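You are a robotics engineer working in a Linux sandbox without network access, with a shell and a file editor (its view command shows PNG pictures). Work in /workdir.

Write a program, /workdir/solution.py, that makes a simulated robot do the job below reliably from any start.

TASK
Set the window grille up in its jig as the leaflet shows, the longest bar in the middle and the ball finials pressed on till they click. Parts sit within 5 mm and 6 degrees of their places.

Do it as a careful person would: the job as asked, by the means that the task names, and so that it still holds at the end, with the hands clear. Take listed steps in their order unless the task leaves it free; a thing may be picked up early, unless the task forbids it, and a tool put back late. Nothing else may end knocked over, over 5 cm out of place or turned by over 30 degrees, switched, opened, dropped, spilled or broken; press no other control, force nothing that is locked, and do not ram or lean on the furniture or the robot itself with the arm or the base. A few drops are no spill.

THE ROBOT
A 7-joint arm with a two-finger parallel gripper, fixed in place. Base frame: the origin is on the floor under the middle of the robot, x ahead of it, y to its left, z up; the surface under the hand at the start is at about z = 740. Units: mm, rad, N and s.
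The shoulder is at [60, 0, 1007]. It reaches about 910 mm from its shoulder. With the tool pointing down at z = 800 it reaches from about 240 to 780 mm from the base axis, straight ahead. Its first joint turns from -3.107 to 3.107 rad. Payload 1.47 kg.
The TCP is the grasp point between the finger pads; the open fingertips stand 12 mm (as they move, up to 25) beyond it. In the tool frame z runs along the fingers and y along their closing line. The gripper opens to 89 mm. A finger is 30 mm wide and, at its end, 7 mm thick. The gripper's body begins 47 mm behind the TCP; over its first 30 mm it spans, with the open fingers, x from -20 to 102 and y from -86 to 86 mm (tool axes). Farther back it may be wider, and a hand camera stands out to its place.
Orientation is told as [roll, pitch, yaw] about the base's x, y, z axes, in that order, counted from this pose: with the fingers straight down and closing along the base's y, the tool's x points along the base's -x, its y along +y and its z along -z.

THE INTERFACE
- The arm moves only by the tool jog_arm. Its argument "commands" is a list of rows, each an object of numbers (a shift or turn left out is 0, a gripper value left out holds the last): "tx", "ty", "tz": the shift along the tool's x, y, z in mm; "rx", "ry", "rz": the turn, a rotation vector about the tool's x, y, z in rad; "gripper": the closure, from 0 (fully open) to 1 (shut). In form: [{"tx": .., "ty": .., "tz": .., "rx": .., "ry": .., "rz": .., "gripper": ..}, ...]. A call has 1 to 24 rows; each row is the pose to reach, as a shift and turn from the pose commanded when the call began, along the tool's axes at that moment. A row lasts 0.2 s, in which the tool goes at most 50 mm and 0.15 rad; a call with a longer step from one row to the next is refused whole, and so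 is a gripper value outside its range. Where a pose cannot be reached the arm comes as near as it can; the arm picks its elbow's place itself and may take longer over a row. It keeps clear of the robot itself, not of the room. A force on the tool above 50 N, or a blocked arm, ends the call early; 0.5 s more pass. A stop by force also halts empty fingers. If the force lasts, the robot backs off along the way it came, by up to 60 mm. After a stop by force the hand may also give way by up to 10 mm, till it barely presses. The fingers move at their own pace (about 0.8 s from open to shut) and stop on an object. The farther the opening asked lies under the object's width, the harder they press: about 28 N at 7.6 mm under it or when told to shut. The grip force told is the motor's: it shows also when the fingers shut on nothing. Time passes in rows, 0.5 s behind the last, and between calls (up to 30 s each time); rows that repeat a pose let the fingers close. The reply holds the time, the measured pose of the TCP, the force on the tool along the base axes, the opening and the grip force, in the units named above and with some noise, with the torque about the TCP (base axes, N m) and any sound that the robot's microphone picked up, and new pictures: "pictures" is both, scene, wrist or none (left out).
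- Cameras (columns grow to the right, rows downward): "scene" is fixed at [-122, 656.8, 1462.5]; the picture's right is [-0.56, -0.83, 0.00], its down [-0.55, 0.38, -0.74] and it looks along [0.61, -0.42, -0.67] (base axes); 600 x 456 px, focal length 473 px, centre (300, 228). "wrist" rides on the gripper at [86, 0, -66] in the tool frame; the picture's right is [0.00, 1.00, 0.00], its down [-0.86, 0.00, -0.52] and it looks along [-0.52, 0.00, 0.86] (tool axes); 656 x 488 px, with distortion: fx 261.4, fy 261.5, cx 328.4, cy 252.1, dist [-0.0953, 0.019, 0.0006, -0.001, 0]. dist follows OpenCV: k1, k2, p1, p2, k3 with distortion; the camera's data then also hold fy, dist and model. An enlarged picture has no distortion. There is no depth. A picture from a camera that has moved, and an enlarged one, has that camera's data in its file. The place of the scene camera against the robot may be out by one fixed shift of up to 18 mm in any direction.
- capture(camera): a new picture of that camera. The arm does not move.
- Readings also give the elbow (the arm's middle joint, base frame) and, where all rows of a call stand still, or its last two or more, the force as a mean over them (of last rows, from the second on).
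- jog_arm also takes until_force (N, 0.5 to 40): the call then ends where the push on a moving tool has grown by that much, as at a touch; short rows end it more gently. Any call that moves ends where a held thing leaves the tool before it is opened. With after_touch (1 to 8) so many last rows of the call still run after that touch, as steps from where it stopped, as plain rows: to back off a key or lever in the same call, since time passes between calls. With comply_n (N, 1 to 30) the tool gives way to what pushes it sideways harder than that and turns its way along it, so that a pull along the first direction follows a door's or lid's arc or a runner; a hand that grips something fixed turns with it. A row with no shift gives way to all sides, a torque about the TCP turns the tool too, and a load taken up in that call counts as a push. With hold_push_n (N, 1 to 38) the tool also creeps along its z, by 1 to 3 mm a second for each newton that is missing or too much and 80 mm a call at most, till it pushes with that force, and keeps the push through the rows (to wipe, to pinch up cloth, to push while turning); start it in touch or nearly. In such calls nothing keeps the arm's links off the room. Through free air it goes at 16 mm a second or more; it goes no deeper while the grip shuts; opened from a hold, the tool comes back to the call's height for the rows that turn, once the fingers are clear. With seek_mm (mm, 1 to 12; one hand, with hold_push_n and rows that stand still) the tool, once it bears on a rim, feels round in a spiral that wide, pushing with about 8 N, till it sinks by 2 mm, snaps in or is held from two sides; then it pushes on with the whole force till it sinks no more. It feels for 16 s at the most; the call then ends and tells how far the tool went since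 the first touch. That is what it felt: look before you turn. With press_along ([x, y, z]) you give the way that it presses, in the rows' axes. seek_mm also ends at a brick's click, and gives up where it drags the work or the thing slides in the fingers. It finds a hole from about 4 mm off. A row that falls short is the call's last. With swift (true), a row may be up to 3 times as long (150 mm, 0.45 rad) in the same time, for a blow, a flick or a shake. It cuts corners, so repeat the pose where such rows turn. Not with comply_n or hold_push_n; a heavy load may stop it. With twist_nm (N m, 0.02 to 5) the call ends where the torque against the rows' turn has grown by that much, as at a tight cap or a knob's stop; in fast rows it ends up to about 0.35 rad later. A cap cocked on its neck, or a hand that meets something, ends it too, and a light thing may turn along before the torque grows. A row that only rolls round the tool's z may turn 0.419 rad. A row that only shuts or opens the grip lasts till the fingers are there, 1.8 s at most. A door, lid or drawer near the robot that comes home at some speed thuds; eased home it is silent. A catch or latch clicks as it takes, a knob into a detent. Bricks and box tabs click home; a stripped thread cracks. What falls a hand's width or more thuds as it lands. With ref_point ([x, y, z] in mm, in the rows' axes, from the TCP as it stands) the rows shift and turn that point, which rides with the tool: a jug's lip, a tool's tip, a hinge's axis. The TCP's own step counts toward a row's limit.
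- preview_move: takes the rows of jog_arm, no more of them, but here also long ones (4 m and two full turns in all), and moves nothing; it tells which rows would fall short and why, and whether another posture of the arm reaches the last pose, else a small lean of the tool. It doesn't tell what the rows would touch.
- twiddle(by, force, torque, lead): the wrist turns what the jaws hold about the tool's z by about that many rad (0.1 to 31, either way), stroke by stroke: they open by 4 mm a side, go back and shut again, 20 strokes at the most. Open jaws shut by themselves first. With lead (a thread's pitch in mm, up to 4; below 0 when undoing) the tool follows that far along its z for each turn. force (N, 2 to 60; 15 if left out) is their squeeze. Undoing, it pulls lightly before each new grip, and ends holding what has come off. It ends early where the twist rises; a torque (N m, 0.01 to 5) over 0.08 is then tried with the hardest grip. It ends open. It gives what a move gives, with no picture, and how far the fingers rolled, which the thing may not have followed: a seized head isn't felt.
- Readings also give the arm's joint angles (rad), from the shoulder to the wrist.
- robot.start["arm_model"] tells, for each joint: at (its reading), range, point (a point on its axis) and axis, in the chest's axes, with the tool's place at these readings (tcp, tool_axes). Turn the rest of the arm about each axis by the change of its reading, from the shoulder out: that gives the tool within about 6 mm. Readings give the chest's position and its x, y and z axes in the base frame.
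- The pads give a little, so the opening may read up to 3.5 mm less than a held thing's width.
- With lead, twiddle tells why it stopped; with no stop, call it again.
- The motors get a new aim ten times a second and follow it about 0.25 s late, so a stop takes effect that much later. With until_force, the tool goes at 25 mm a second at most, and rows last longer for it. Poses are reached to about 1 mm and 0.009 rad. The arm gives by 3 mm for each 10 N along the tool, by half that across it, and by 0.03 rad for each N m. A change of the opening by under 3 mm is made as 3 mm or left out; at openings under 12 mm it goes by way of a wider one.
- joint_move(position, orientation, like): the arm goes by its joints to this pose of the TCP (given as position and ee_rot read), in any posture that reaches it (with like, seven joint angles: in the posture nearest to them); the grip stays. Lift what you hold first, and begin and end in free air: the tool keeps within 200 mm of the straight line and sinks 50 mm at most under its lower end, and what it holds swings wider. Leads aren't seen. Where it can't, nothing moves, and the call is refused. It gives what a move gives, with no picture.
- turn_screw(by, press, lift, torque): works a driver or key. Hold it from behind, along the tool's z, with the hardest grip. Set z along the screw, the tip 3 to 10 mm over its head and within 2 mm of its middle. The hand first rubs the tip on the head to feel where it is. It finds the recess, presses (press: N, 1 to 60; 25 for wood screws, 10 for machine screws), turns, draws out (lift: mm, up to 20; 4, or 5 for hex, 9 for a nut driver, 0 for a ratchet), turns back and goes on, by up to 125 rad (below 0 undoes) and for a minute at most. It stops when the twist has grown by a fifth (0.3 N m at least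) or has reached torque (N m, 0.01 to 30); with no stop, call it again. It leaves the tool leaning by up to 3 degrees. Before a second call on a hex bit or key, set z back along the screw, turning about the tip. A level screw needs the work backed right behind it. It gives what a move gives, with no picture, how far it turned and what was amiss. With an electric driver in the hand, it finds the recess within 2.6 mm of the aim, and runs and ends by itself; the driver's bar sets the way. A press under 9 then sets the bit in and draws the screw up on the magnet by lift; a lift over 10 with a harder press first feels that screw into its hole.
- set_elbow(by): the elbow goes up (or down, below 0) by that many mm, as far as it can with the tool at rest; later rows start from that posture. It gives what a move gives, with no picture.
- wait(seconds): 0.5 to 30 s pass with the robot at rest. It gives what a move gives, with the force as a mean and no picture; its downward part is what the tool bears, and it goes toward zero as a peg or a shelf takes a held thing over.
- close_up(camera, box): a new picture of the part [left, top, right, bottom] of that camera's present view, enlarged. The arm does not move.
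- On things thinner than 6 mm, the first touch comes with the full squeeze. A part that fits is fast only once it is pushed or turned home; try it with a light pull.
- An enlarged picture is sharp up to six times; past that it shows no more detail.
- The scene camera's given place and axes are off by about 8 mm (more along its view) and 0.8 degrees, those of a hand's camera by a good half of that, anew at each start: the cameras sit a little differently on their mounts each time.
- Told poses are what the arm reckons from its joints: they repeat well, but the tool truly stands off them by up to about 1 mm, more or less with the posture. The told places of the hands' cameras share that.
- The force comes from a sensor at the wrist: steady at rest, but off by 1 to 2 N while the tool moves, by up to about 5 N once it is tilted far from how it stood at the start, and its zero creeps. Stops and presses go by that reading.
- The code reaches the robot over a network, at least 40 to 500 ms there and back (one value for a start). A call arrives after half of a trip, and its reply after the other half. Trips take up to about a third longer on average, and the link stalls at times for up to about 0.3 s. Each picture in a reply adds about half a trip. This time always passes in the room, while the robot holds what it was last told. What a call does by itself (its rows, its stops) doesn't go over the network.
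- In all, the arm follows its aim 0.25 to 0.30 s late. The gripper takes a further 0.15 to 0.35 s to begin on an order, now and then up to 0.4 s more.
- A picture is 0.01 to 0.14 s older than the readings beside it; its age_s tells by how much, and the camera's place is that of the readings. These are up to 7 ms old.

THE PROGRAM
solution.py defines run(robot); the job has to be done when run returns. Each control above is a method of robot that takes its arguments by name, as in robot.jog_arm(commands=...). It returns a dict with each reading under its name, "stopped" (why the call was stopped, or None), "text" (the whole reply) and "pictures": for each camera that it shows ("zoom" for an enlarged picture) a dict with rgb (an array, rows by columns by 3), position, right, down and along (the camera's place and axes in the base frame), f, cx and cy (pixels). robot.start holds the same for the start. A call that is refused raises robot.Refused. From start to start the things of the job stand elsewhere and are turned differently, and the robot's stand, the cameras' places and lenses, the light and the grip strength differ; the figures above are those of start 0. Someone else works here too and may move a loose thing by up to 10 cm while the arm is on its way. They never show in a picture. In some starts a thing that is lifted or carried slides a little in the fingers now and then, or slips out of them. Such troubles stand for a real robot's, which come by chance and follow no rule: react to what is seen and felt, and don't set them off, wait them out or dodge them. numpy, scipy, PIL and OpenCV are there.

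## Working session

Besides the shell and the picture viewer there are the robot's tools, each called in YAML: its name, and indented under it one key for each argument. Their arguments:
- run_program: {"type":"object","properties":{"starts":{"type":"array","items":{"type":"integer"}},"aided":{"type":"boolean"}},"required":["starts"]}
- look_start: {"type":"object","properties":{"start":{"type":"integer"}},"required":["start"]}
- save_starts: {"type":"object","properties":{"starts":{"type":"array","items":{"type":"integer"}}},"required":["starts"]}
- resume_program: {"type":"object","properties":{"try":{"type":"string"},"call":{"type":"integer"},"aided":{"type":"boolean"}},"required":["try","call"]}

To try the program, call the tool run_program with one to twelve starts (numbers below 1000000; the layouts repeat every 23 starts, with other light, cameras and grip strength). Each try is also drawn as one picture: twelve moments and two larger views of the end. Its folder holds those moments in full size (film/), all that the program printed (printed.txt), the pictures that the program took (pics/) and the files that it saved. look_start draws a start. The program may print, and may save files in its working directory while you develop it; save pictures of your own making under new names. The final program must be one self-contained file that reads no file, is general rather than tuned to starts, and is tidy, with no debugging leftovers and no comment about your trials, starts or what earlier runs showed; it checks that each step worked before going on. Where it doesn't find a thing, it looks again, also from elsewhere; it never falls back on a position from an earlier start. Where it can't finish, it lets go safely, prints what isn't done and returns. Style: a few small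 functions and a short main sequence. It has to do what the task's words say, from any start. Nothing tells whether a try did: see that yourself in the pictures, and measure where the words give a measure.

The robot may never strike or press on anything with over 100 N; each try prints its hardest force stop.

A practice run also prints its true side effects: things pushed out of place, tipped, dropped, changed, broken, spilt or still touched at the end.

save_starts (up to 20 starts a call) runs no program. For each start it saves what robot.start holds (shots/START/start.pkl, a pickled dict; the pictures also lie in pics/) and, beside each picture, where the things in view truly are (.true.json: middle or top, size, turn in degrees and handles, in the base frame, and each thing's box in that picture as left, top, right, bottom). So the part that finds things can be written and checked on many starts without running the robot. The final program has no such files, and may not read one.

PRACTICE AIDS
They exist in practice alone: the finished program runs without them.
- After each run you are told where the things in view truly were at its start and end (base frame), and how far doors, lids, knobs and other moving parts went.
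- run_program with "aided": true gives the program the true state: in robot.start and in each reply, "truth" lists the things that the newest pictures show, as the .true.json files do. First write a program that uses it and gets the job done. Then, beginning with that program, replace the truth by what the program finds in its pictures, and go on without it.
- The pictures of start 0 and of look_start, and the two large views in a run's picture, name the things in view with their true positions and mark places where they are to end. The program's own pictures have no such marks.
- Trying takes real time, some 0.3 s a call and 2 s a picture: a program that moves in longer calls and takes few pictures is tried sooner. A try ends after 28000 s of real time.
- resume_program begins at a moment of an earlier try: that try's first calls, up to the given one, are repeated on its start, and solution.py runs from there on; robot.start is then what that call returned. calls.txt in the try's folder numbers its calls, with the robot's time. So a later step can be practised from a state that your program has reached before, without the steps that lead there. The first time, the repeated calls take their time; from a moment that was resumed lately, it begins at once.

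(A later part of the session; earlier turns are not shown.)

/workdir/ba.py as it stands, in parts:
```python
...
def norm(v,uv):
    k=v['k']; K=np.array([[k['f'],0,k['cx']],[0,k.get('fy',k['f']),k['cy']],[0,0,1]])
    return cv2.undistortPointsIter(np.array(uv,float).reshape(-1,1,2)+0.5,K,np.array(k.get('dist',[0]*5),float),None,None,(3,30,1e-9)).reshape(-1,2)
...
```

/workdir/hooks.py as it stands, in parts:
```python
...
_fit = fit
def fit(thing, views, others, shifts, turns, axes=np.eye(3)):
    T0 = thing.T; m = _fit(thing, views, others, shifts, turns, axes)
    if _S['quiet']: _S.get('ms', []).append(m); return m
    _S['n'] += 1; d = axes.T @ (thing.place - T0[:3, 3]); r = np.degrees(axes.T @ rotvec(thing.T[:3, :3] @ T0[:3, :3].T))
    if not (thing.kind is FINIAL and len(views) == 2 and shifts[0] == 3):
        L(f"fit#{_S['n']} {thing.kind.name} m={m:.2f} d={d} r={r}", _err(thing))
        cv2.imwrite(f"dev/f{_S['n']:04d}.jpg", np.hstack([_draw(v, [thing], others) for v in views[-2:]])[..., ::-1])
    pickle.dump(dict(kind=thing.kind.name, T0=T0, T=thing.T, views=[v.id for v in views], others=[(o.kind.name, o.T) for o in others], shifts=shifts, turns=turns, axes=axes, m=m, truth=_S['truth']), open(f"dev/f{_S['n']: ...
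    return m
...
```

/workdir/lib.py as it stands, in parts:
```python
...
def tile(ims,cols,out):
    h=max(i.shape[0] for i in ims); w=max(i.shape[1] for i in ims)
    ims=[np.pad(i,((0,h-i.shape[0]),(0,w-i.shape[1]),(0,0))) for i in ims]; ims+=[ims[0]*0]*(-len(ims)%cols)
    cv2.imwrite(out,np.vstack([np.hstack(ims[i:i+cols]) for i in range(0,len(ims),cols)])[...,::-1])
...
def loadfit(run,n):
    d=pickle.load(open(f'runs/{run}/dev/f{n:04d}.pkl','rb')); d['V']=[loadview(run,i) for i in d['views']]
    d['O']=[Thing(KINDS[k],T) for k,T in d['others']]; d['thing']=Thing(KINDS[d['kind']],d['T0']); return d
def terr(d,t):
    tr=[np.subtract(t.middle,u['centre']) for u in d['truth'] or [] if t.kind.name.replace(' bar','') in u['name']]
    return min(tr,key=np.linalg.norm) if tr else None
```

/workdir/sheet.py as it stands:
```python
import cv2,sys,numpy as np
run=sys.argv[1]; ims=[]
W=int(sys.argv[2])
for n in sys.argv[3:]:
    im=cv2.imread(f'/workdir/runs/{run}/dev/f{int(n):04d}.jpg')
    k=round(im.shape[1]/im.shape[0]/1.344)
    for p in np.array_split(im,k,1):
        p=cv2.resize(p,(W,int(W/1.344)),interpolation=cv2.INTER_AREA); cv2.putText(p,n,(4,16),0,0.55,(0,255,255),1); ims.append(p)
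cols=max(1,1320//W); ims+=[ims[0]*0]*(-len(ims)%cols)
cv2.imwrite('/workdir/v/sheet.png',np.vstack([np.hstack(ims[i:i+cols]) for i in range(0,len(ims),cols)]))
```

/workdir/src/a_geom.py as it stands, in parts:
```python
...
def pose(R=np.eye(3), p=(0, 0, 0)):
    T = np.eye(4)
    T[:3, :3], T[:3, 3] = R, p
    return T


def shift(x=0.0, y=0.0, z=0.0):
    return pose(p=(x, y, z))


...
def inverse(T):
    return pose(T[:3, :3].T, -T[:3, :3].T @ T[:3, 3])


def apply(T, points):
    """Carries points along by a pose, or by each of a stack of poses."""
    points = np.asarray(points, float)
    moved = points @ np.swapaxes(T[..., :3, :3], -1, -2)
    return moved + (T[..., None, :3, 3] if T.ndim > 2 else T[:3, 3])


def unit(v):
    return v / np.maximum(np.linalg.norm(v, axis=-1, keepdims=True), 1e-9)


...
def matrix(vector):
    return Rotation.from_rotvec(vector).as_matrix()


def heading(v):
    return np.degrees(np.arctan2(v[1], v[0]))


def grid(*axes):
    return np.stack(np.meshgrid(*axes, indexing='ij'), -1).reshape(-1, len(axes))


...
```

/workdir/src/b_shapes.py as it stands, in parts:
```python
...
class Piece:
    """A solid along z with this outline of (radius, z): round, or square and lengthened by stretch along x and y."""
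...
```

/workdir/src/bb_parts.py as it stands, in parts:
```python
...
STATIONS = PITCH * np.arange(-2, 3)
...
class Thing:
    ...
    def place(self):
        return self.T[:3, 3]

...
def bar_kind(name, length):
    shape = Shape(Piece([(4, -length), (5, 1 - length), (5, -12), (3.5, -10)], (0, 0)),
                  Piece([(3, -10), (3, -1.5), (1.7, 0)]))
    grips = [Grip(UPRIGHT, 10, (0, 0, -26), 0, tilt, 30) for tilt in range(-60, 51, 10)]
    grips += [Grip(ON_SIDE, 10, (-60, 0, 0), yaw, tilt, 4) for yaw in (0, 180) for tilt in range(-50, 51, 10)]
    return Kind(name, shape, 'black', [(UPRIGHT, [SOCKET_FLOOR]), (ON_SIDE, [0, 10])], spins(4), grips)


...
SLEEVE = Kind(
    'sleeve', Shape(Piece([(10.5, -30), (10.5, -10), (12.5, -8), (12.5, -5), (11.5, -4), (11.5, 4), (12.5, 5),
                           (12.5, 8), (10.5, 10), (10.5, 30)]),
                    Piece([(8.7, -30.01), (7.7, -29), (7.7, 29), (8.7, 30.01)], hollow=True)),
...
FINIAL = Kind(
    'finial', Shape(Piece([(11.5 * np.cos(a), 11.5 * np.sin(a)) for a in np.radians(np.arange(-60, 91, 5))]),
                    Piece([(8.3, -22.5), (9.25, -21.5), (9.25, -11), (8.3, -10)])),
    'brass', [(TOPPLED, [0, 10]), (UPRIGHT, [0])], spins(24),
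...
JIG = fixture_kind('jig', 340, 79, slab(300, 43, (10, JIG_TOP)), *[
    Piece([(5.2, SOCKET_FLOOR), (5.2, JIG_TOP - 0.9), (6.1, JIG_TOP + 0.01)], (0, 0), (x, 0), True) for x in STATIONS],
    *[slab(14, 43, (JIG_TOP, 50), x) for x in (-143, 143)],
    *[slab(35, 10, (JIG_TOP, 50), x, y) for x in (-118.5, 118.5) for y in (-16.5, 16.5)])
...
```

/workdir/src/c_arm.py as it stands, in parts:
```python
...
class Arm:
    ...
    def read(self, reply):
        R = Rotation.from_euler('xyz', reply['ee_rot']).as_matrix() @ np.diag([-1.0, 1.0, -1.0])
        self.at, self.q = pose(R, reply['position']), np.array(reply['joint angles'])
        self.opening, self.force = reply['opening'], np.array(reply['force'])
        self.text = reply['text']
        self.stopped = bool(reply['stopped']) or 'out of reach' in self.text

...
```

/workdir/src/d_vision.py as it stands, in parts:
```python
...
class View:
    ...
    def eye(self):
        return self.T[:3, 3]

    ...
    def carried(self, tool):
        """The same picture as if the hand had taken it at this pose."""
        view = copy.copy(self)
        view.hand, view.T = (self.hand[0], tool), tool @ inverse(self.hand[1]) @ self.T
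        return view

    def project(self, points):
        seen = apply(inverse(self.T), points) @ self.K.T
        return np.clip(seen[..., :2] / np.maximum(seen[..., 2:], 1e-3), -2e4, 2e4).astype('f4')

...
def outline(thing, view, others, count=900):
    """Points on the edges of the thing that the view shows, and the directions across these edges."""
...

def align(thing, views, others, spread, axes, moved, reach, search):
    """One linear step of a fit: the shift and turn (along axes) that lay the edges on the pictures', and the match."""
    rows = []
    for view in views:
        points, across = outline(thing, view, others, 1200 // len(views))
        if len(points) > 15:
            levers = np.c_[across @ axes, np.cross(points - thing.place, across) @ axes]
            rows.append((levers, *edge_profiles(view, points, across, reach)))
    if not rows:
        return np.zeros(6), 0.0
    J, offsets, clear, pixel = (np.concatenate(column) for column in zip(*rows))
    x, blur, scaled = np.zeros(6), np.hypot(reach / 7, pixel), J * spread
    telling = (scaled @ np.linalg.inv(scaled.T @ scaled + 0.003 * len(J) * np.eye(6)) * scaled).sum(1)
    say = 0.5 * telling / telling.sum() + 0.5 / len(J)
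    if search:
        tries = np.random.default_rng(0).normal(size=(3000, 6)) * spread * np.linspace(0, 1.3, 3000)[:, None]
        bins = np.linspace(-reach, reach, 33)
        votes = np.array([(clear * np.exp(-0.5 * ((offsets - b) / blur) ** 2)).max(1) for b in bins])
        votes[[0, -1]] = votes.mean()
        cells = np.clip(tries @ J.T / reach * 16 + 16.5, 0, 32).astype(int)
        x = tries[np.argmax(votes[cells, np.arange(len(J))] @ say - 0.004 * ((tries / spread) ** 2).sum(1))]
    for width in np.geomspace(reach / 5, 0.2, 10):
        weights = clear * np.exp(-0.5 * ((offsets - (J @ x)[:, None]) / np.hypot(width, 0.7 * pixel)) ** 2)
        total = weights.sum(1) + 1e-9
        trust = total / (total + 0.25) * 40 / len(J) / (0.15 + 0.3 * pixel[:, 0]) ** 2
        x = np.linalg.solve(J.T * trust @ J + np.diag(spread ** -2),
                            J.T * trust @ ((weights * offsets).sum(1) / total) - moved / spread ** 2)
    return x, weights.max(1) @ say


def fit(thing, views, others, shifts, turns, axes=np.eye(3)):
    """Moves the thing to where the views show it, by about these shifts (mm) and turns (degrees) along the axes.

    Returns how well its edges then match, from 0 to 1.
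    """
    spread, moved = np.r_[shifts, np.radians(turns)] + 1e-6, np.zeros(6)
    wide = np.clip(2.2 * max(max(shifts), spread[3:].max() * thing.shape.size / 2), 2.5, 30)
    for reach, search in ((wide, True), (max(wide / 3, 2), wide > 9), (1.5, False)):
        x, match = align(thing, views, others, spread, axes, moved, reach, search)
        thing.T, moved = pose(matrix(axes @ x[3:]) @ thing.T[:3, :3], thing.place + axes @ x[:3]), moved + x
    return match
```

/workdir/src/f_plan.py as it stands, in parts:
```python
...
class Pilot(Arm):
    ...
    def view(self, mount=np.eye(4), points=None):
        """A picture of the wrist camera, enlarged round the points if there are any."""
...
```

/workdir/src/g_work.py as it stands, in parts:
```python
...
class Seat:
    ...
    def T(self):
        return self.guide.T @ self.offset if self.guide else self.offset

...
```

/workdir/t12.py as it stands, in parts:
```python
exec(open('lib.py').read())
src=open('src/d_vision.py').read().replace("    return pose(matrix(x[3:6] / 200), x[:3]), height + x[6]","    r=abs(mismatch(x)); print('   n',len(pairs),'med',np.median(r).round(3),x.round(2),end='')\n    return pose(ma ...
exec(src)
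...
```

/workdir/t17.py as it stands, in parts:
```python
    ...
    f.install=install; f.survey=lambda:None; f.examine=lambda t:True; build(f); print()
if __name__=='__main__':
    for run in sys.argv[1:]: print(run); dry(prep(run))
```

```bash
cd /workdir; cat > lg.py <<'E'
import sys,re
# condensed log: lg.py RUN [from] [to] [-v]
run=sys.argv[1]; a=int(sys.argv[2]) if len(sys.argv)>2 else 0; b=int(sys.argv[3]) if len(sys.argv)>3 else 10**9
for l in open(f'/workdir/runs/{run}/dev/log.txt'):
    m=re.match(r' *(\d+) +(\d+) +(\d+) +(.*)',l)
    if not m: print(l.rstrip()); continue
    n=int(m[1]); t=m[4]
    if not a<=n<=b or t.startswith(('plans -> none','put','sits ')) and not 'False' in t: continue
    t=re.sub(r'\s+',' ',t).replace('[ ','[').replace(' ]',']').replace('-0. ','0 ').replace('0. ','0 ').replace('-0.]','0]').replace('0.]','0]').replace(' tilt 0','').replace(' tilt None','')
    print(n,t[:170])
E
python lg.py 017_start4 480 1300 | grep -v "examine\|^[0-9]* plans"
```

```text
481 fit#48 sleeve m=0.42 d=[-0.7 -0.1 -0.8] r=[0 0 0] e=[-0.5 -0.9 -1.]
481 fit#49 sleeve m=0.42 d=[0 0 0] r=[0 0 0] e=[-0.5 -0.9 -1.]
496 fit#50 sleeve m=0.43 d=[-0.6 0.3 -1.2] r=[-0.1 0.1 0] e=[-0.5 -0.6 -1.4]
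496 fit#51 sleeve m=0.43 d=[0 0 0] r=[0 0 0] e=[-0.5 -0.6 -1.4]
496 take sleeve [81.1 -96.8 65.5] yaw -143 tilt -38
501 fit#52 sleeve m=0.49 d=[0.3 -0.6 0.4] r=[-0.2 -0.5 0] e=[-0.3 -1.2 -0.9]
509 hold#53 m=43/47/45 d=[0.3 0.3 -0.6] r=[0.2 -1.5 -0.2] op=21.7 e=[0.4 -1.2 -0.9] tilt 1
509 take -> op 21.7 held [17.8 0.3 35.8]
513 hold#54 m=47/47/48 d=[0 -0.3 -0.1] r=[0.1 -0.2 -0.1] op=21.7 e=[-0.2 -1.3 -1.] tilt 2
516 hold#55 m=46/47/47 d=[0 0 0] r=[0.1 0.1 -0.1] op=21.7 e=[-0.4 -1.9 0] tilt 2
516 fit#56 short bar m=0.44 d=[1.1 -0.1 0] r=[-0.1 0.8 -0.1] e=[0 -0.8 -0.2]
518 lower [-120.8 -3.4 118.8] yaw -165 tilt -36
521 lower -> True [-121.3 -3.8 119.4] F [-0.3 -0.2 2.2]
529 fit#57 sleeve m=0.38 d=[-0.2 -0.3 0.2] r=[-0.2 0.6 0] e=[-1.2 -1. -0.5]
529 install ==== sleeve [2.3 -2.7 78.5]
529 take sleeve [-0.4 105.9 65.4] yaw -175 tilt -55
536 fit#58 sleeve m=0.42 d=[-0.2 -0.7 0.2] r=[0 -0.1 0] e=[-0.4 -1.3 -1.]
544 hold#59 m=41/45/44 d=[-0.3 0 0.7] r=[0 -0.7 0] op=21.3 e=[-0.3 -0.7 -1.5]
544 take -> op 21.3 held [24.1 0.1 30.2]
551 hold#60 m=39/39/39 d=[-0.3 -0.3 -0.3] r=[-0.1 0.5 0.1] op=21.3 e=[-0.4 -0.7 -0.8]
554 hold#61 m=39/40/40 d=[0 0 0] r=[0 0.5 0] op=21.3 e=[-0.3 -0.8 -0.3]
554 fit#62 long bar m=0.49 d=[0.6 0 0.3] r=[0.3 0.4 0] e=[0.3 0.2 -0.9]
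556 lower [-0.2 8.5 115.4] yaw 105 tilt -56
559 lower -> True [-0.4 8.2 116.1] F [-1.7 -0.8 3.1]
567 fit#63 sleeve m=0.43 d=[-0.7 -0.3 0.7] r=[-1. 1.4 0] e=[-1. -0.5 -0.8]
567 install ==== sleeve [117.8 -2.2 79.2]
567 take sleeve [162.6 -228.6 64.7] yaw 22 tilt -38
576 fit#64 sleeve m=0.47 d=[0.1 0.6 0.3] r=[0.3 0 0] e=[-0.3 -0.4 -0.8]
584 hold#65 m=46/50/49 d=[0.2 -0.4 -0.9] r=[-0.1 -1.6 0.1] op=21.3 e=[-0.1 0.2 -0.1]
584 take -> op 21.3 held [18.1 0.2 35.1]
588 hold#66 m=47/48/48 d=[-0.1 0.3 0.2] r=[0 -0.2 0] op=21.3 e=[0.7 -0.4 -0.6] tilt 2
591 hold#67 m=47/48/47 d=[0 0 0] r=[0 0.1 0] op=21.3 e=[0.5 0 -0.6] tilt 2
591 fit#68 short bar m=0.41 d=[1.3 -0.1 0.2] r=[0.2 -0.2 0] e=[1.7 -0.3 -0.4]
593 lower [121. -8.8 118.6] yaw -59 tilt -35
596 lower -> True [120.8 -9.3 119.] F [-1.4 -0.4 4.5]
606 fit#69 sleeve m=0.44 d=[-1. -0.1 -0.5] r=[-1.2 2. 0] e=[0.1 -0.1 -1.4]
606 install ==== rail [0 0 116.]
606 take rail [-362.7 -50.3 44.4] yaw -179
613 fit#70 rail m=0.65 d=[-0.2 0 0.2] r=[0.4 0 0.1] e=[-0.3 -0.8 -0.6]
621 hold#71 m=66/66/67 d=[0.1 0.2 -0.3] r=[0 0 0.1] op=22.0 e=[-0.1 -1. -0.9]
621 take -> op 22.0 held [-30.2 0.1 21.1]
625 hold#72 m=60/60/60 d=[0.1 0.2 -0.1] r=[0 -0.1 0] op=22.0 e=[-0.6 -1.5 0.3]
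628 hold#73 m=59/59/60 d=[0.1 0 0.1] r=[0 0 0] op=22.0 e=[-0.2 -1.6 -0.8]
628 fit#74 jig m=0.29 d=[0.8 0.2 0] r=[0 0 -0.6] 
630 lower [-30 -0.8 172.7] yaw 180
632 lower -> True [-30 -1.4 171.5] F [-0.2 -0.4 -1.6]
639 fit#75 rail m=0.63 d=[0.9 0.8 -2.2] r=[0 2.3 0.2] e=[0 -1.2 -0.5]
639 install ==== ring [-86.2 -2.3 140.7]
654 fit#76 ring m=0.54 d=[-0.2 0.3 -0.3] r=[0 -0.6 -0.1] e=[-0.1 -0.8 -0.5]
654 fit#77 ring m=0.55 d=[0 0 0] r=[0 0 0] e=[-0.1 -0.8 -0.5]
670 fit#78 ring m=0.60 d=[-0.3 -0.3 -1.6] r=[0 0.1 -0.2] e=[-0.1 -1.1 -1.3]
670 fit#79 ring m=0.60 d=[0 0 0] r=[0 0 0] e=[-0.1 -1.1 -1.3]
686 fit#80 ring m=0.58 d=[0.5 0.1 -1.4] r=[0.2 -0.5 -0.2] e=[0 -0.7 -1.6]
686 fit#81 ring m=0.58 d=[0 0 0] r=[0 0 0] e=[0 -0.7 -1.6]
702 fit#82 ring m=0.55 d=[0 -0.3 -1.6] r=[-0.2 -0.1 0.2] e=[0.2 -0.8 -1.3]
702 fit#83 ring m=0.55 d=[0 0 0] r=[0 0 0] e=[0.2 -0.8 -1.3]
702 take ring [412.8 186.6 56.4] yaw -50 tilt -0
707 fit#84 ring m=0.65 d=[-0.3 0 0.2] r=[0.1 0.1 0.1] e=[-0.1 -0.8 -1.1]
715 hold#85 m=75/73/73 d=[0.4 -0.1 -0.3] r=[-0.3 0 0.1] op=16.0 e=[0.8 -0.6 -0.9] tilt 1
715 take -> op 16.0 held [1. 0.8 34.2]
720 hold#86 m=56/62/64 d=[1.3 -0.6 -0.7] r=[-0.2 0.2 -0.1] op=16.0 e=[-0.6 -1.5 -0.4] tilt 6
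723 hold#87 m=48/47/46 d=[0.3 0.2 -0.3] r=[0 0 0] op=16.0 e=[0.3 -1.5 0] tilt 6
723 fit#88 rail m=0.36 d=[-0.2 -0.4 -0.3] r=[0 0 0.1] e=[-0.2 -1.6 -0.9]
725 lower [-86.9 -3.6 173.6] yaw 180 tilt -5
727 lower -> True [-86.6 -4.6 174.8] F [-0.8 0 4.]
734 fit#89 ring m=0.63 d=[-0.7 1.9 0.5] r=[0 -2.4 -0.8] e=[-0.4 -0.7 -0.4] tilt 3
734 install ==== ring [-28.7 -1.9 140.4]
734 take ring [154.6 81.7 54.9] yaw 20 tilt -5
743 fit#90 ring m=0.63 d=[-0.1 -0.1 0.3] r=[0.1 -0.2 -0.2] e=[-0.1 -0.8 -1.3]
751 hold#91 m=62/67/66 d=[0.9 -0.3 -1.7] r=[-0.1 -0.4 -0.3] op=16.0 e=[0 0.2 0.7] tilt 1
751 take -> op 16.0 held [1.1 0.3 32.4]
759 hold#92 m=68/69/69 d=[0.8 0.4 0.5] r=[0 0 -0.2] op=16.0 e=[-0.6 -1.7 -0.1] tilt 6
762 hold#93 m=68/68/67 d=[0.1 0.1 0] r=[0 0 -0.1] op=16.0 e=[-0.3 -1.7 -0.4] tilt 6
762 fit#94 rail m=0.46 d=[0.2 0.1 -0.4] r=[0 0 -0.1] e=[-0.1 -1.5 -1.2]
764 lower [-26.5 -3.9 172.8] yaw 180
766 lower -> True [-25.9 -4.7 174.6] F [-1.3 0.1 4.7]
773 fit#95 ring m=0.58 d=[-1.2 0.4 0.6] r=[0 -1.6 -0.1] e=[-0.6 -1.1 -0.6] tilt 4
773 install ==== ring [29.4 -1.8 140.1]
773 take ring [206.3 -28.2 55.] yaw 4 tilt -5
782 fit#96 ring m=0.74 d=[0.4 -0.4 -0.3] r=[0 0.5 0.6] e=[0.3 -1.2 -0.8]
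790 hold#97 m=67/69/58 d=[0.6 -0.2 -0.2] r=[0.1 0 -0.2] op=16.0 e=[-0.1 0.1 -1.1]
790 take -> op 16.0 held [0.9 0.1 34.6]
794 hold#98 m=63/67/67 d=[0.4 0.1 -1.1] r=[0.1 0.2 -0.3] op=16.0 e=[0.3 0.8 -0.1] tilt 2
797 hold#99 m=64/65/64 d=[0.1 0.1 -0.1] r=[0.1 0 -0.1] op=16.0 e=[0.3 -0.4 -0.2] tilt 2
797 fit#100 rail m=0.45 d=[0.2 0 0] r=[0 0 0.1] e=[0.2 -1.5 -1.2]
799 lower [31.1 -2.8 173.9] yaw -0 tilt -5
801 lower -> True [30.9 -3.9 175.] F [-1.3 0.8 5.8]
812 fit#101 ring m=0.65 d=[-0.5 -0.8 0.7] r=[0 -2.1 -0.7] e=[-0.4 -0.3 -0.5]
812 install ==== ring [87.4 -1.7 140.1]
812 take ring [331.2 -40.2 54.1] yaw -11 tilt 5
822 fit#102 ring m=0.64 d=[0.4 0.6 -0.1] r=[0 -0.1 -0.1] e=[0.3 -0.5 -1.4]
830 hold#103 m=76/75/69 d=[-0.2 0.2 -0.1] r=[0.1 0 -0.1] op=16.0 e=[0 -1.2 -1.3] tilt 1
830 take -> op 16.0 held [0.4 -0.3 34.8]
834 hold#104 m=56/61/63 d=[1.1 0 -1.5] r=[0 -0.1 0.2] op=16.0 e=[0.1 0.1 0.2] tilt 10
837 hold#105 m=60/60/60 d=[-0.1 -0.1 -0.2] r=[-0.1 0 0.2] op=16.0 e=[0.1 0.2 0.2] tilt 10
837 fit#106 rail m=0.42 d=[0.1 0.2 0] r=[0 0 0.2] e=[0.2 -1.3 -1.2]
839 lower [89.3 -3.1 173.2] yaw 1 tilt -5
841 lower -> True [89.2 -3.6 175.] F [-1.3 -0.5 6.]
851 fit#107 ring m=0.62 d=[-1.7 1. 0.7] r=[0 -2.1 0.4] e=[-0.7 -0.4 -0.4] tilt 15
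851 install ==== rail [0 0 170]
851 take rail [-298.2 -102.2 43.8] yaw 0 tilt -0
861 fit#108 rail m=0.63 d=[0.2 0.3 0.5] r=[-0.1 0.1 0] e=[-0.2 -0.7 -0.3]
869 hold#109 m=60/62/62 d=[0.4 -0.2 0] r=[0 0 -0.1] op=22.0 e=[-0.7 -0.3 -0.1]
869 take -> op 22.0 held [-30 0 21.3]
876 hold#110 m=57/58/58 d=[0.1 0.3 1.] r=[0 -0.3 0.1] op=22.0 e=[-0.4 0.1 -0.9] tilt 1
879 hold#111 m=55/57/57 d=[-0.2 0 0.2] r=[0 0 0] op=22.0 e=[-0.2 0 -1.6] tilt 1
879 fit#112 jig m=0.42 d=[-2.5 0 -0.2] r=[0 -0.1 -0.4] 
881 lower [-30.2 -0.2 192.4] yaw 180 tilt -0
883 lower -> True [-30.4 -1. 191.1] F [3.4 0.4 -1.3]
890 fit#113 rail m=0.57 d=[2.3 0.2 -1.7] r=[-0.2 2.5 0.4] e=[-0.8 -0.8 -0.2]
890 install ==== finial [-115. -5.9 204.7]
904 fit#126 finial m=0.45 d=[0 0 0] r=[0.2 0.3 0] e=[-0.8 -0.9 -1.2] tilt 84
919 fit#139 finial m=0.41 d=[0 0 0] r=[0 -0.1 0.1] e=[0.3 -0.7 -1.6] tilt 84
932 fit#152 finial m=0.49 d=[0 0 0] r=[0 0.1 -0.1] e=[-0.3 -0.4 -1.] tilt 84
945 fit#165 finial m=0.43 d=[0 0 0] r=[-0.1 0.2 -0.2] e=[-0.2 -1. -1.1] tilt 82
958 fit#178 finial m=0.48 d=[0 0 0.1] r=[0 0.1 -0.1] e=[-0.2 -1.2 -2.1] tilt 84
958 take finial [-290.9 202.1 29.1] yaw -61 tilt 16
966 fit#179 finial m=0.45 d=[0 -0.1 -0.2] r=[0 0.1 0.5] e=[-0.2 -1. -1.2] tilt 82
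974 hold#180 m=61/61/61 d=[-0.2 0.7 -0.1] r=[0.2 0.7 -0.3] op=22.4 e=[-0.8 -0.6 -2.] tilt 83
974 take -> op 22.4 held [-3.4 0.3 18.7]
980 hold#181 m=45/45/46 d=[0.1 0 0.1] r=[0 -0.4 -0.1] op=22.4 
983 hold#182 m=46/47/47 d=[0.1 -0.3 0] r=[-0.1 0 0.2] op=22.4 
983 fit#183 short bar m=0.43 d=[-1.4 -0.5 -1.1] r=[0.2 0.6 0] e=[-1.4 -1. -2.3] tilt 1
985 lower [-133.3 -0.3 210.8] yaw 166 tilt -64
986 lower -> True [-133.5 -1.1 211.4] F [0 -0.1 4.2]
992 ~ jog_arm None heard: snap z 951.2 F [-0.3, 0.7, 29.4] op 22.4
993 snap -> True
1000 fit#184 finial m=0.60 d=[0.7 0 0.8] r=[0.7 -2.1 0] e=[-0.6 -0.5 -0.6]
1000 install ==== finial [116.6 -2.6 204.5]
1000 take finial [-361.7 194.3 30.2] yaw 115 tilt 29
1005 fit#185 finial m=0.48 d=[0 0 0] r=[0.1 -0.3 -0.5] e=[-0.1 -1.2 -2.2] tilt 84
1013 hold#186 m=54/54/54 d=[-0.3 -0.8 -0.4] r=[-0.5 -1.3 1.] op=22.8 e=[-0.3 -0.4 -1.8] tilt 84
1013 take -> op 22.8 held [-4.2 -0.3 20.3]
1020 hold#187 m=65/70/70 d=[0.2 0.4 0.3] r=[0 -4.8 0.1] op=22.8 
1023 hold#188 m=69/69/69 d=[0 -0.1 -0.1] r=[0 -0.2 0] op=22.8 
1023 fit#189 short bar m=0.35 d=[0.6 1.3 0] r=[0.7 0 0] e=[2.3 2.2 -1.3]
1025 lower [133.3 -11.8 217.7] yaw -28 tilt -47
1026 ~ jog_arm row 5: F changed by as m z 969.3 F [0.6, -0.5, 0.8] op 22.8
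1027 ~ jog_arm row 4: F changed by as m z 968.2 F [0.7, -0.6, -0.1] op 22.8
1027 lower -> False [132.4 -12.8 226.5] F [0.7 -0.6 -0.1]
1031 hold#190 m=55/62/62 d=[0 0.1 -0.2] r=[-0.1 -6.2 0.2] op=22.8 
1034 hold#191 m=61/61/61 d=[-0.1 0 0] r=[0 -0.1 0] op=22.8 
1034 fit#192 short bar m=0.36 d=[0.3 0.5 0.1] r=[0.5 -0.4 0] e=[3.2 3.4 -1.2]
1036 lower [133. -10.4 219.6] yaw -28 tilt -40
1037 ~ jog_arm row 5: F changed by as m z 970.1 F [0.5, -0.4, 0.5] op 22.8
1038 ~ jog_arm row 4: F changed by as m z 969.1 F [0.6, -0.5, -0.2] op 22.8
1038 lower -> False [132.6 -10.7 227.4] F [0.6 -0.5 -0.2]
1042 hold#193 m=51/67/68 d=[-0.1 0.2 -0.3] r=[-0.5 -10.9 0.7] op=22.8 
1045 hold#194 m=56/56/56 d=[-0.3 0 0] r=[0.3 -0.3 0] op=22.8 
1045 fit#195 short bar m=0.39 d=[0.5 -0.8 0.5] r=[0.8 0.2 0] e=[3.3 3.9 -0.6]
1047 lower [127.6 -10.5 222.7] yaw -28 tilt -28
1048 lower -> True [127.3 -10.9 221.4] F [-0.4 -0.8 1.]
1053 ~ jog_arm None heard: snap z 960.7 F [-1.5, 0.3, 18.5] op 22.8
1054 snap -> True
1064 fit#196 finial m=0.54 d=[0.6 -0.4 -1.6] r=[-1.8 0 0] 
1064 install ==== finial [-57.1 -3.9 229.7]
1064 take finial [-232.8 63.9 27.6] yaw -129 tilt 47
1072 fit#197 finial m=0.52 d=[0.2 -0.2 0] r=[0.1 0.1 -0.7] e=[-0.7 -1.1 -1.2] tilt 84
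1080 hold#198 m=64/65/63 d=[0.7 0.3 0.1] r=[0.3 -0.8 -0.3] op=22.0 e=[0.1 -1. -1.2] tilt 84
1080 take -> op 22.0 held [-7.7 0.1 18.5]
1087 hold#199 m=62/62/61 d=[0.1 0.8 -0.3] r=[-0.1 -0.1 0] op=22.0 e=[-1.1 -1.6 -0.2] tilt 4
1090 hold#200 m=53/54/54 d=[0.3 -0.3 -0.1] r=[0.2 0.1 -0.1] op=22.0 e=[-0.7 -0.8 -0.9] tilt 4
1090 fit#201 medium bar m=0.30 d=[1.9 -0.7 -0.2] r=[0.3 0.2 0] e=[1.5 0 -0.9]
1092 lower [-52.8 -21.1 242.7] yaw -74 tilt -33
1093 lower -> True [-52.6 -20.9 242.3] F [-0.5 -0.9 1.4]
1099 ~ jog_arm None heard: snap z 981.8 F [-0.5, -0.1, 24.7] op 22.0
1100 snap -> True
1109 fit#202 finial m=0.55 d=[0 0.3 -1.] r=[0.1 -0.7 0] e=[0.3 -0.6 -1.4]
1109 install ==== finial [58.8 -2.3 229.5]
1109 take finial [-341.1 165.8 29.9] yaw -82 tilt 38
1117 fit#203 finial m=0.49 d=[-0.1 0.2 0.2] r=[-0.1 0.5 0.2] e=[-0.5 -0.2 -0.9] tilt 84
1125 hold#204 m=53/53/53 d=[0.1 0.1 -0.2] r=[0.1 -0.8 -0.2] op=22.0 e=[-0.5 -0.1 -1.5] tilt 84
1125 take -> op 22.0 held [-6.4 0.1 20.2]
1132 hold#205 m=63/64/64 d=[0.3 -0.2 0.5] r=[-0.2 -0.9 0.2] op=22.0 
1135 hold#206 m=59/59/59 d=[-0.1 0 -0.1] r=[0 -0.4 0] op=22.0 
1135 fit#207 medium bar m=0.33 d=[1.4 0.5 -0.5] r=[0.2 -0.7 0] e=[2.8 0.4 -1.3]
1137 lower [75.2 -12.3 242.6] yaw -29 tilt -41
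1138 ~ jog_arm row 4: F changed by as m z 994.1 F [0.8, -0.6, 0.9] op 22.0
1139 ~ jog_arm row 4: F changed by as m z 994.0 F [0.6, -0.6, 1.2] op 22.0
1139 lower -> False [75.1 -13.1 252.3] F [0.6 -0.6 1.2]
1143 hold#208 m=65/65/65 d=[0.2 -0.1 0.3] r=[0 -0.2 0] op=22.0 
1146 hold#209 m=62/62/62 d=[-0.1 0.1 0] r=[0 -0.1 0] op=22.0 
1146 fit#210 medium bar m=0.36 d=[0.7 0.5 0] r=[0.2 -0.3 0] e=[4.1 1.3 -1.3]
1148 lower [76.4 -12.1 243.1] yaw -29 tilt -40
1149 ~ jog_arm row 5: F changed by as m z 993.8 F [0.7, -0.3, 1.1] op 22.0
1150 ~ jog_arm row 4: F changed by as m z 993.9 F [0.7, -0.4, 1.6] op 22.0
1150 lower -> False [75.4 -12.7 252.2] F [0.7 -0.4 1.6]
1154 hold#211 m=64/64/64 d=[-0.2 0 -0.5] r=[0 -0.6 -0.1] op=22.0 
1157 hold#212 m=62/63/62 d=[0 0 0.1] r=[-0.1 -0.2 0] op=22.0 
1157 fit#213 medium bar m=0.33 d=[-0.1 -0.1 0.2] r=[0.3 -0.2 0] e=[4.3 1.8 -1.1]
1159 lower [73.8 -12.7 243.2] yaw -29 tilt -39
1160 lower -> True [73.4 -13.5 243.] F [0.1 -0.7 3.4]
1165 ~ jog_arm None heard: snap z 982.1 F [-0.2, -0.8, 21.2] op 22.0
1166 snap -> True
1175 fit#214 finial m=0.53 d=[1. -0.9 -0.4] r=[-0.7 0.1 0] 
1175 install ==== finial [0.7 -4. 254.]
1175 take finial [-144.5 -133.1 31.3] yaw -31 tilt -6
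1183 fit#215 finial m=0.39 d=[-0.1 -0.3 0.1] r=[-0.1 -0.2 1.9] e=[0.1 -1.2 -1.5] tilt 84
1191 hold#216 m=60/61/61 d=[-0.6 0 -1.2] r=[-1.2 0 -1.5] op=34.6 e=[-1. -1.5 -1.3] tilt 84
1191 take -> op 34.6 held [-1.8 6. 24.8]
1198 hold#217 m=60/61/60 d=[0.7 0.4 0.3] r=[-0.3 0 0] op=34.6 e=[-0.7 -0.8 -1.3] tilt 86
1201 hold#218 m=52/53/53 d=[0.1 0.2 -0.1] r=[-0.1 0 -0.3] op=34.6 e=[0 -0.9 -1.8] tilt 87
1203 lower [519.3 151.4 36.2] yaw -118 tilt -6
1204 lower -> True [519.3 151.1 34.7] F [0.6 -0.7 0]
1221 fit#231 finial m=0.48 d=[0 0 0] r=[-0.2 0.2 0] e=[0.2 -0.9 -1.2] tilt 84
1221 take finial [509.1 160.5 29.3] yaw -33 tilt 38
1229 fit#232 finial m=0.59 d=[0.1 0.2 0.2] r=[-0.3 0.2 0.1] e=[0.3 -0.7 -1.1] tilt 84
1237 hold#233 m=61/62/62 d=[0.1 -0.3 -0.5] r=[-0.1 -0.8 0.1] op=22.0 e=[-0.3 -0.5 -1.3] tilt 84
1237 take -> op 22.0 held [-6.1 0.2 19.8]
1242 hold#234 m=63/65/65 d=[0.5 0.1 0.7] r=[-0.1 -0.9 0.1] op=22.0 e=[-0.1 -1.4 -1.] tilt 4
1245 hold#235 m=62/62/62 d=[-0.1 -0.1 0] r=[0 -0.1 0] op=22.0 e=[-1.1 -1.8 -0.5] tilt 5
1245 fit#236 long bar m=0.35 d=[1.2 -0.1 0] r=[0.1 -0.5 0] e=[2.6 1.4 -2.]
1247 lower [16.2 -13.7 267.6] yaw -29 tilt -41
1248 lower -> True [15.7 -14. 267.6] F [0 -1.6 4.2]
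1253 ~ jog_arm None heard: snap z 1007.3 F [-0.3, 0.1, 22.4] op 22.0
1254 snap -> True
1263 fit#237 finial m=0.54 d=[0 0.7 0.1] r=[-0.4 -0.6 0] e=[0.4 -0.8 -0.9]
1263 end 419 MB
```

View /workdir/runs/017_start4/film.png

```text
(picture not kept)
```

```bash
cd /workdir && python sheet.py 017_start4 660 189 207 112
```

```text
(no output)
```

View /workdir/v/sheet.png

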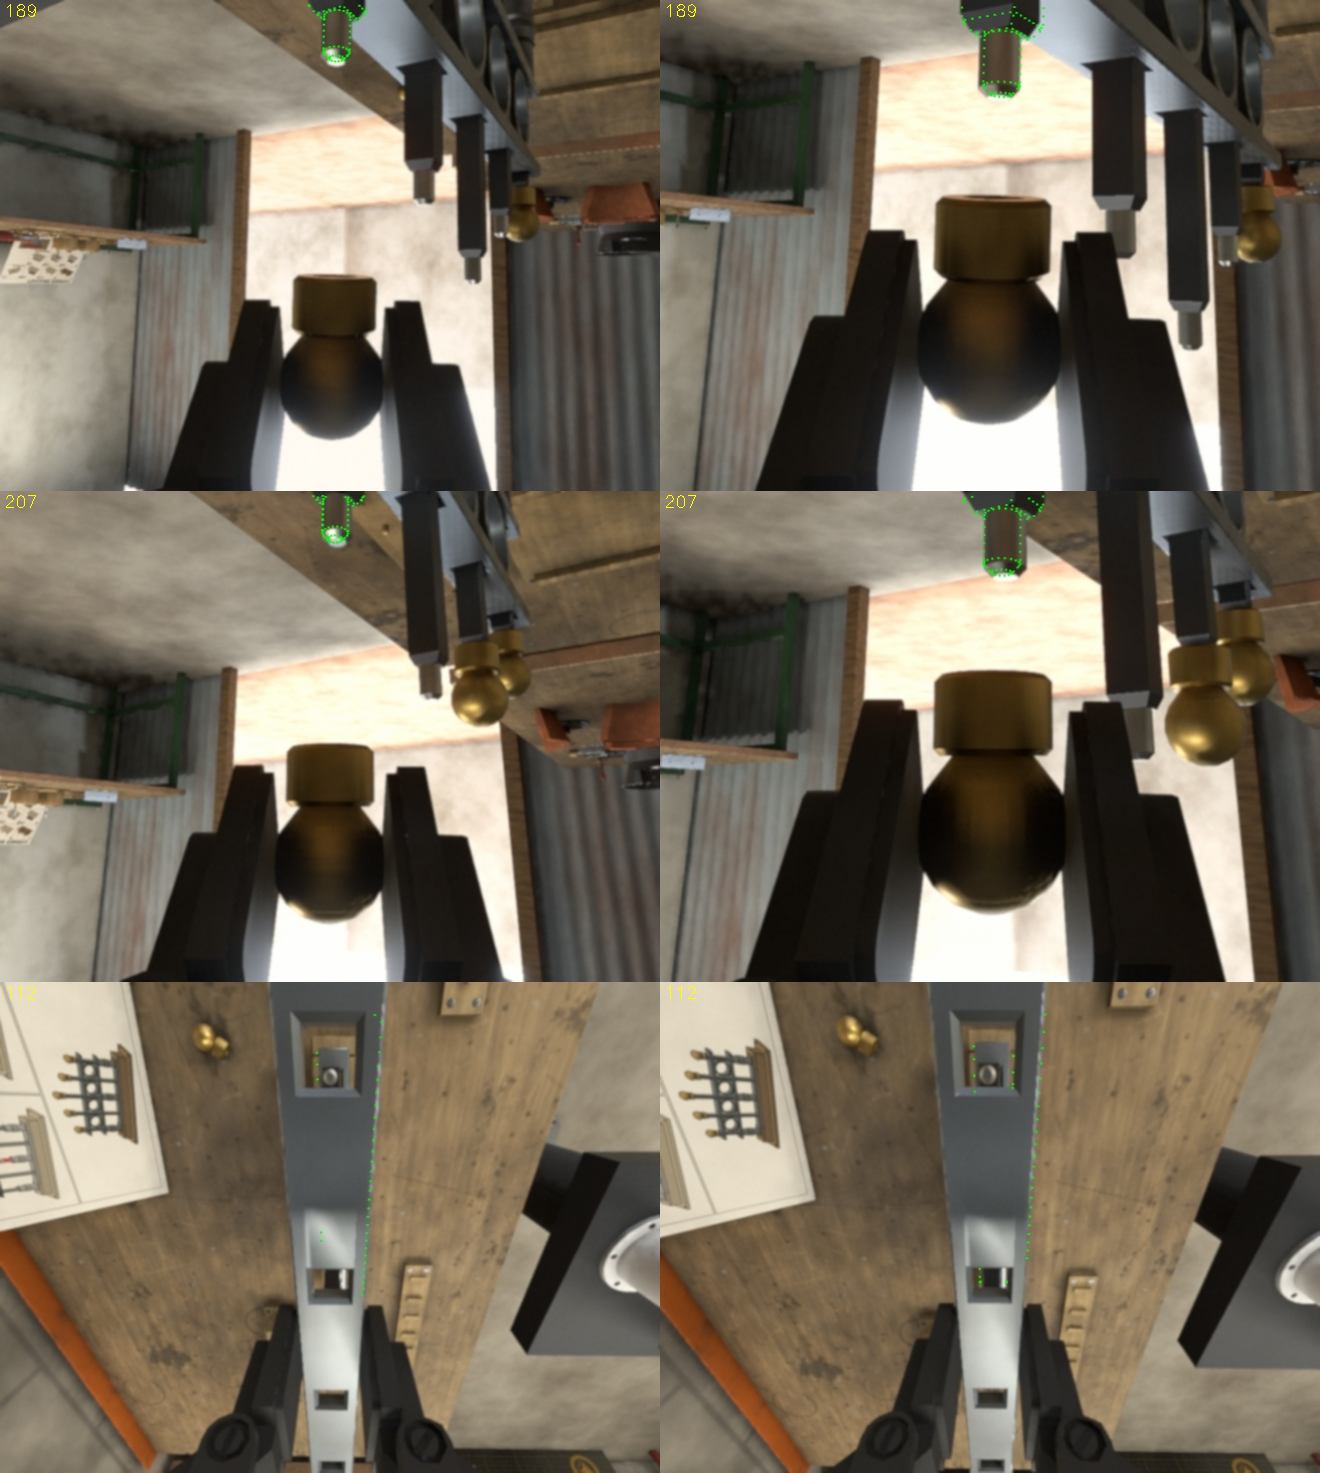

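```bash
cd /workdir && export OMP_NUM_THREADS=1 && cat > t20.py <<'E'
from lib import *
def prof(view,T,z0,z1,w,S=14,shape=None):
    a=T[:3,2]; e=unit(np.cross(a,view.eye-T[:3,3]))
    g=grid(np.arange(z1,z0,-1/S),np.arange(-w,w,1/S)); P=T[:3,3]+g[:,:1]*a+g[:,1:]*e
    H=len(np.arange(z1,z0,-1/S)); im=cv2.remap(view.rgb,view.project(P).reshape(H,-1,2),None,cv2.INTER_CUBIC)
    im=(255*(im.clip(0,255)/255)**0.6).astype('u1')
    for z in range(int(z0),int(z1)+1):
        y=int((z1-z)*S); cv2.line(im,(0,y),(14 if z%5==0 else 6,y),(255,0,0),1)
        if z%5==0: cv2.putText(im,str(z),(16,y+4),0,.4,(255,0,0))
    for x in range(-w,w+1): X=int((x+w)*S); cv2.line(im,(X,0),(X,14 if x%5==0 else 6),(255,0,0),1)
    for p in shape.pieces:
        for s in (1,-1): cv2.polylines(im,[np.c_[(s*p.outline[:,0]+w)*S,(z1-p.outline[:,1])*S].round().astype('i4')],False,(0,255,0),1)
    print('elev',np.degrees(np.arcsin(unit(view.eye-T[:3,3])@a)).round(1), 'az', heading(apply(inverse(T),view.eye)).round(1))
    return im
if __name__=='__main__':
  ims=[]
  for n in (187,206):
    d=loadfit('017_start4',n); t=d['thing']; V=[d['V'][-1].carried(d['at'])]; fit(t,V,[],(.5,.5,.5),(2,3,2),d['at'][:3,:3]); ims.append(prof(V[0],t.T,-25,14,15,11,t.shape))
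  d=loadfit('017_start4',60); t=d['thing']; V=[d['V'][-1].carried(d['at'])]; ims.append(prof(V[0],t.T,-32,32,15,7,t.shape))
  d=loadfit('017_start4',54); t=d['thing']; V=[d['V'][-1].carried(d['at'])]; ims.append(prof(V[0],t.T,-32,32,15,7,t.shape))
  for n in (183,189,207,236):
    d=loadfit('017_start4',n); t=d['thing']; ims.append(prof(d['V'][-1],d['T'],-18,4,9,18,t.shape))
  tile(ims,4,'v/a.png')
E
python t20.py
```

```text
elev -7.2 az 179.0
elev -0.9 az 179.1
elev 1.7 az -60.7
elev 19.0 az -166.4
elev -2.6 az 164.8
elev 12.3 az -30.6
elev 17.4 az -30.6
elev 17.2 az -30.7
```

View /workdir/v/a.png

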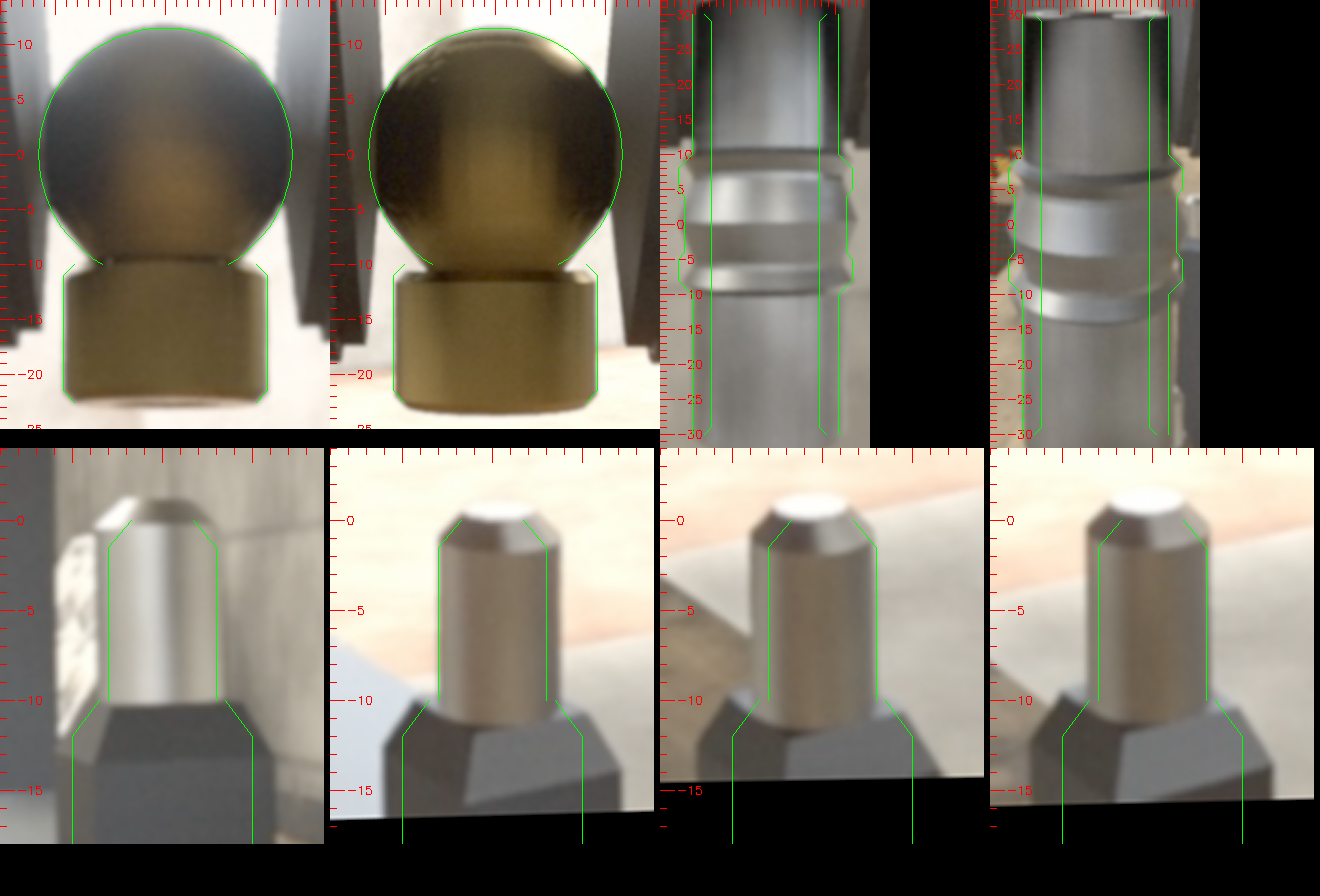

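```bash
cd /workdir && export OMP_NUM_THREADS=1 && python - <<'E'
p='src/bb_parts.py'; s=open(p).read()
s=s.replace("""(5, -12), (3.5, -10)], (0, 0)),
                  Piece([(3, -10), (3, -1.5), (1.7, 0)]))""","""(5, -14), (3.5, -11)], (0, 0)),
                  Piece([(3.45, -11), (3.45, -1.5), (2, 0)]))""")
s=s.replace("""(12.5, -8), (12.5, -5), (11.5, -4), (11.5, 4), (12.5, 5),
                           (12.5, 8), (10.5, 10), (10.5, 30)]),""","""(12.3, -8), (11.4, -6.5), (13, 0), (11.4, 6.5),
                           (12.3, 8), (10.5, 10), (10.5, 30)]),""")
s=s.replace("""Piece([(11.5 * np.cos(a), 11.5 * np.sin(a)) for a in np.radians(np.arange(-60, 91, 5))]),
                    Piece([(8.3, -22.5), (9.25, -21.5), (9.25, -11), (8.3, -10)])),""","""Piece([(5.7, -10.5)] + [(11.4 * np.cos(a), 11.4 * np.sin(a)) for a in np.radians(range(-40, 91, 5))]),
                    Piece([(8.3, -23), (9.25, -22), (9.25, -11.5), (8.3, -10.5)])),""")
open(p,'w').write(s)
p='src/d_vision.py'; s=open(p).read()
s=s.replace("def align(thing, views, others, spread, axes, moved, reach, search):","def align(thing, views, others, spread, frame, moved, reach, search):")
s=s.replace("the shift and turn (along axes) that","the shift and turn in the frame that")
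s=s.replace("np.c_[across @ axes, np.cross(points - thing.place, across) @ axes]","np.c_[across @ frame[:3, :3], np.cross(points - frame[:3, 3], across) @ frame[:3, :3]]")
a=s.index("def fit(")
s=s[:a]+'''def fit(thing, views, others, shifts, turns, frame=None):
    """Moves the thing to where the views show it, by about these shifts (mm) and turns (degrees) in the frame.

    Returns how well its edges then match, from 0 to 1.
    """
    frame = shift(*thing.middle) if frame is None else frame
    spread, moved = np.r_[shifts, np.radians(turns)] + 1e-6, np.zeros(6)
    lever = np.linalg.norm(thing.points - frame[:3, 3], axis=1).max()
    wide = np.clip(2.2 * max(max(shifts), spread[3:].max() * lever), 2.5, 30)
    for reach, search in ((wide, True), (max(wide / 3, 2), wide > 9), (1.5, False)):
        x, match = align(thing, views, others, spread, frame, moved, reach, search)
        thing.T = frame @ pose(matrix(x[3:]), x[:3]) @ inverse(frame) @ thing.T
        frame, moved = frame @ shift(*x[:3]), moved + x
    return match
'''
open(p,'w').write(s)
p='hooks.py'; s=open(p).read()
s=s.replace("""def fit(thing, views, others, shifts, turns, axes=np.eye(3)):
    T0 = thing.T; m = _fit(thing, views, others, shifts, turns, axes)""","""def fit(thing, views, others, shifts, turns, frame=None):
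    T0 = thing.T; m = _fit(thing, views, others, shifts, turns, frame); axes = np.eye(3)""").replace("axes=axes, m=m","frame=frame, m=m")
open(p,'w').write(s)
E
cat > t21.py <<'E'
from lib import *
jig=[t for t in loadfit('017_start4',189)['O'] if t.kind is JIG][0]
for n,k in ((56,0),(62,2),(68,4),(183,0),(189,4),(192,4),(195,4),(201,1),(207,3),(210,3),(213,3),(236,2)):
    d=loadfit('017_start4',n); t=d['thing']; L=-t.shape.low[2]
    u=min([u for u in d['truth'] if 'bar' in u['name']],key=lambda u:np.linalg.norm(np.subtract(u['centre'],t.middle)))
    home=pose(jig.T[:3,:3],[510,-100+STATIONS[k]*np.sign(jig.T[1,0])-1,753+L]); t.T=home
    m=fit(t,d['V'],d['O'],(.7,.7,.5),(.8,.8,.3),shift(*home[:3,3]-[0,0,L]))
    print(n,round(m,2),'top',t.place.round(1),'old',d['T'][:3,3].round(1),'true mid',u['centre'],terr(d,t).round(1))
E
python t21.py
```

```text
56 0.59 top [ 509.6 -217.2  934.2] old [ 509.8 -217.   934.3] true mid [510.0, -216.0, 844.0] [ 0.5 -1.2 -0.3]
62 0.59 top [ 509.8 -100.7  984.1] old [ 509.2 -101.3  983.5] true mid [510.0, -100.0, 869.0] [ 1.1 -0.8 -0.4]
68 0.7 top [510.3  15.1 934.2] old [510.   14.7 934.1] true mid [510.0, 16.0, 844.0] [ 1.1 -0.9 -0.3]
183 0.59 top [ 507.9 -217.5  934.3] old [ 508.4 -217.5  933.2] true mid [509.0, -216.0, 845.0] [ 0.8 -1.3 -1.2]
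189 0.66 top [509.5  14.8 934.3] old [510.6  16.  934.1] true mid [510.0, 16.0, 845.0] [ 0.6 -1.  -1.2]
192 0.63 top [510.8  15.8 934.8] old [510.9  16.5 934.3] true mid [510.0, 16.0, 845.0] [ 1.3 -0.5 -0.7]
195 0.63 top [510.5  14.9 934.7] old [511.3  15.7 934.7] true mid [510.0, 16.0, 845.0] [ 1.2 -1.  -0.8]
201 0.56 top [ 510.1 -160.2  959. ] old [ 510.4 -159.9  959.1] true mid [510.0, -159.0, 857.0] [ 1.1 -0.6 -1. ]
207 0.62 top [510.4 -43.3 959.3] old [510.1 -42.7 958.6] true mid [510.0, -42.0, 857.0] [ 1.3 -1.1 -0.7]
210 0.62 top [511.1 -42.4 959.7] old [510.8 -42.2 958.7] true mid [510.0, -42.0, 857.0] [ 1.6 -0.7 -0.3]
213 0.61 top [510.9 -42.6 959.8] old [510.6 -42.3 958.9] true mid [510.0, -42.0, 857.0] [ 1.5 -0.7 -0.2]
236 0.65 top [ 511.  -100.9  984.8] old [ 510.4 -101.4  983.5] true mid [510.0, -101.0, 870.0] [ 1.6  0.1 -0.7]
```

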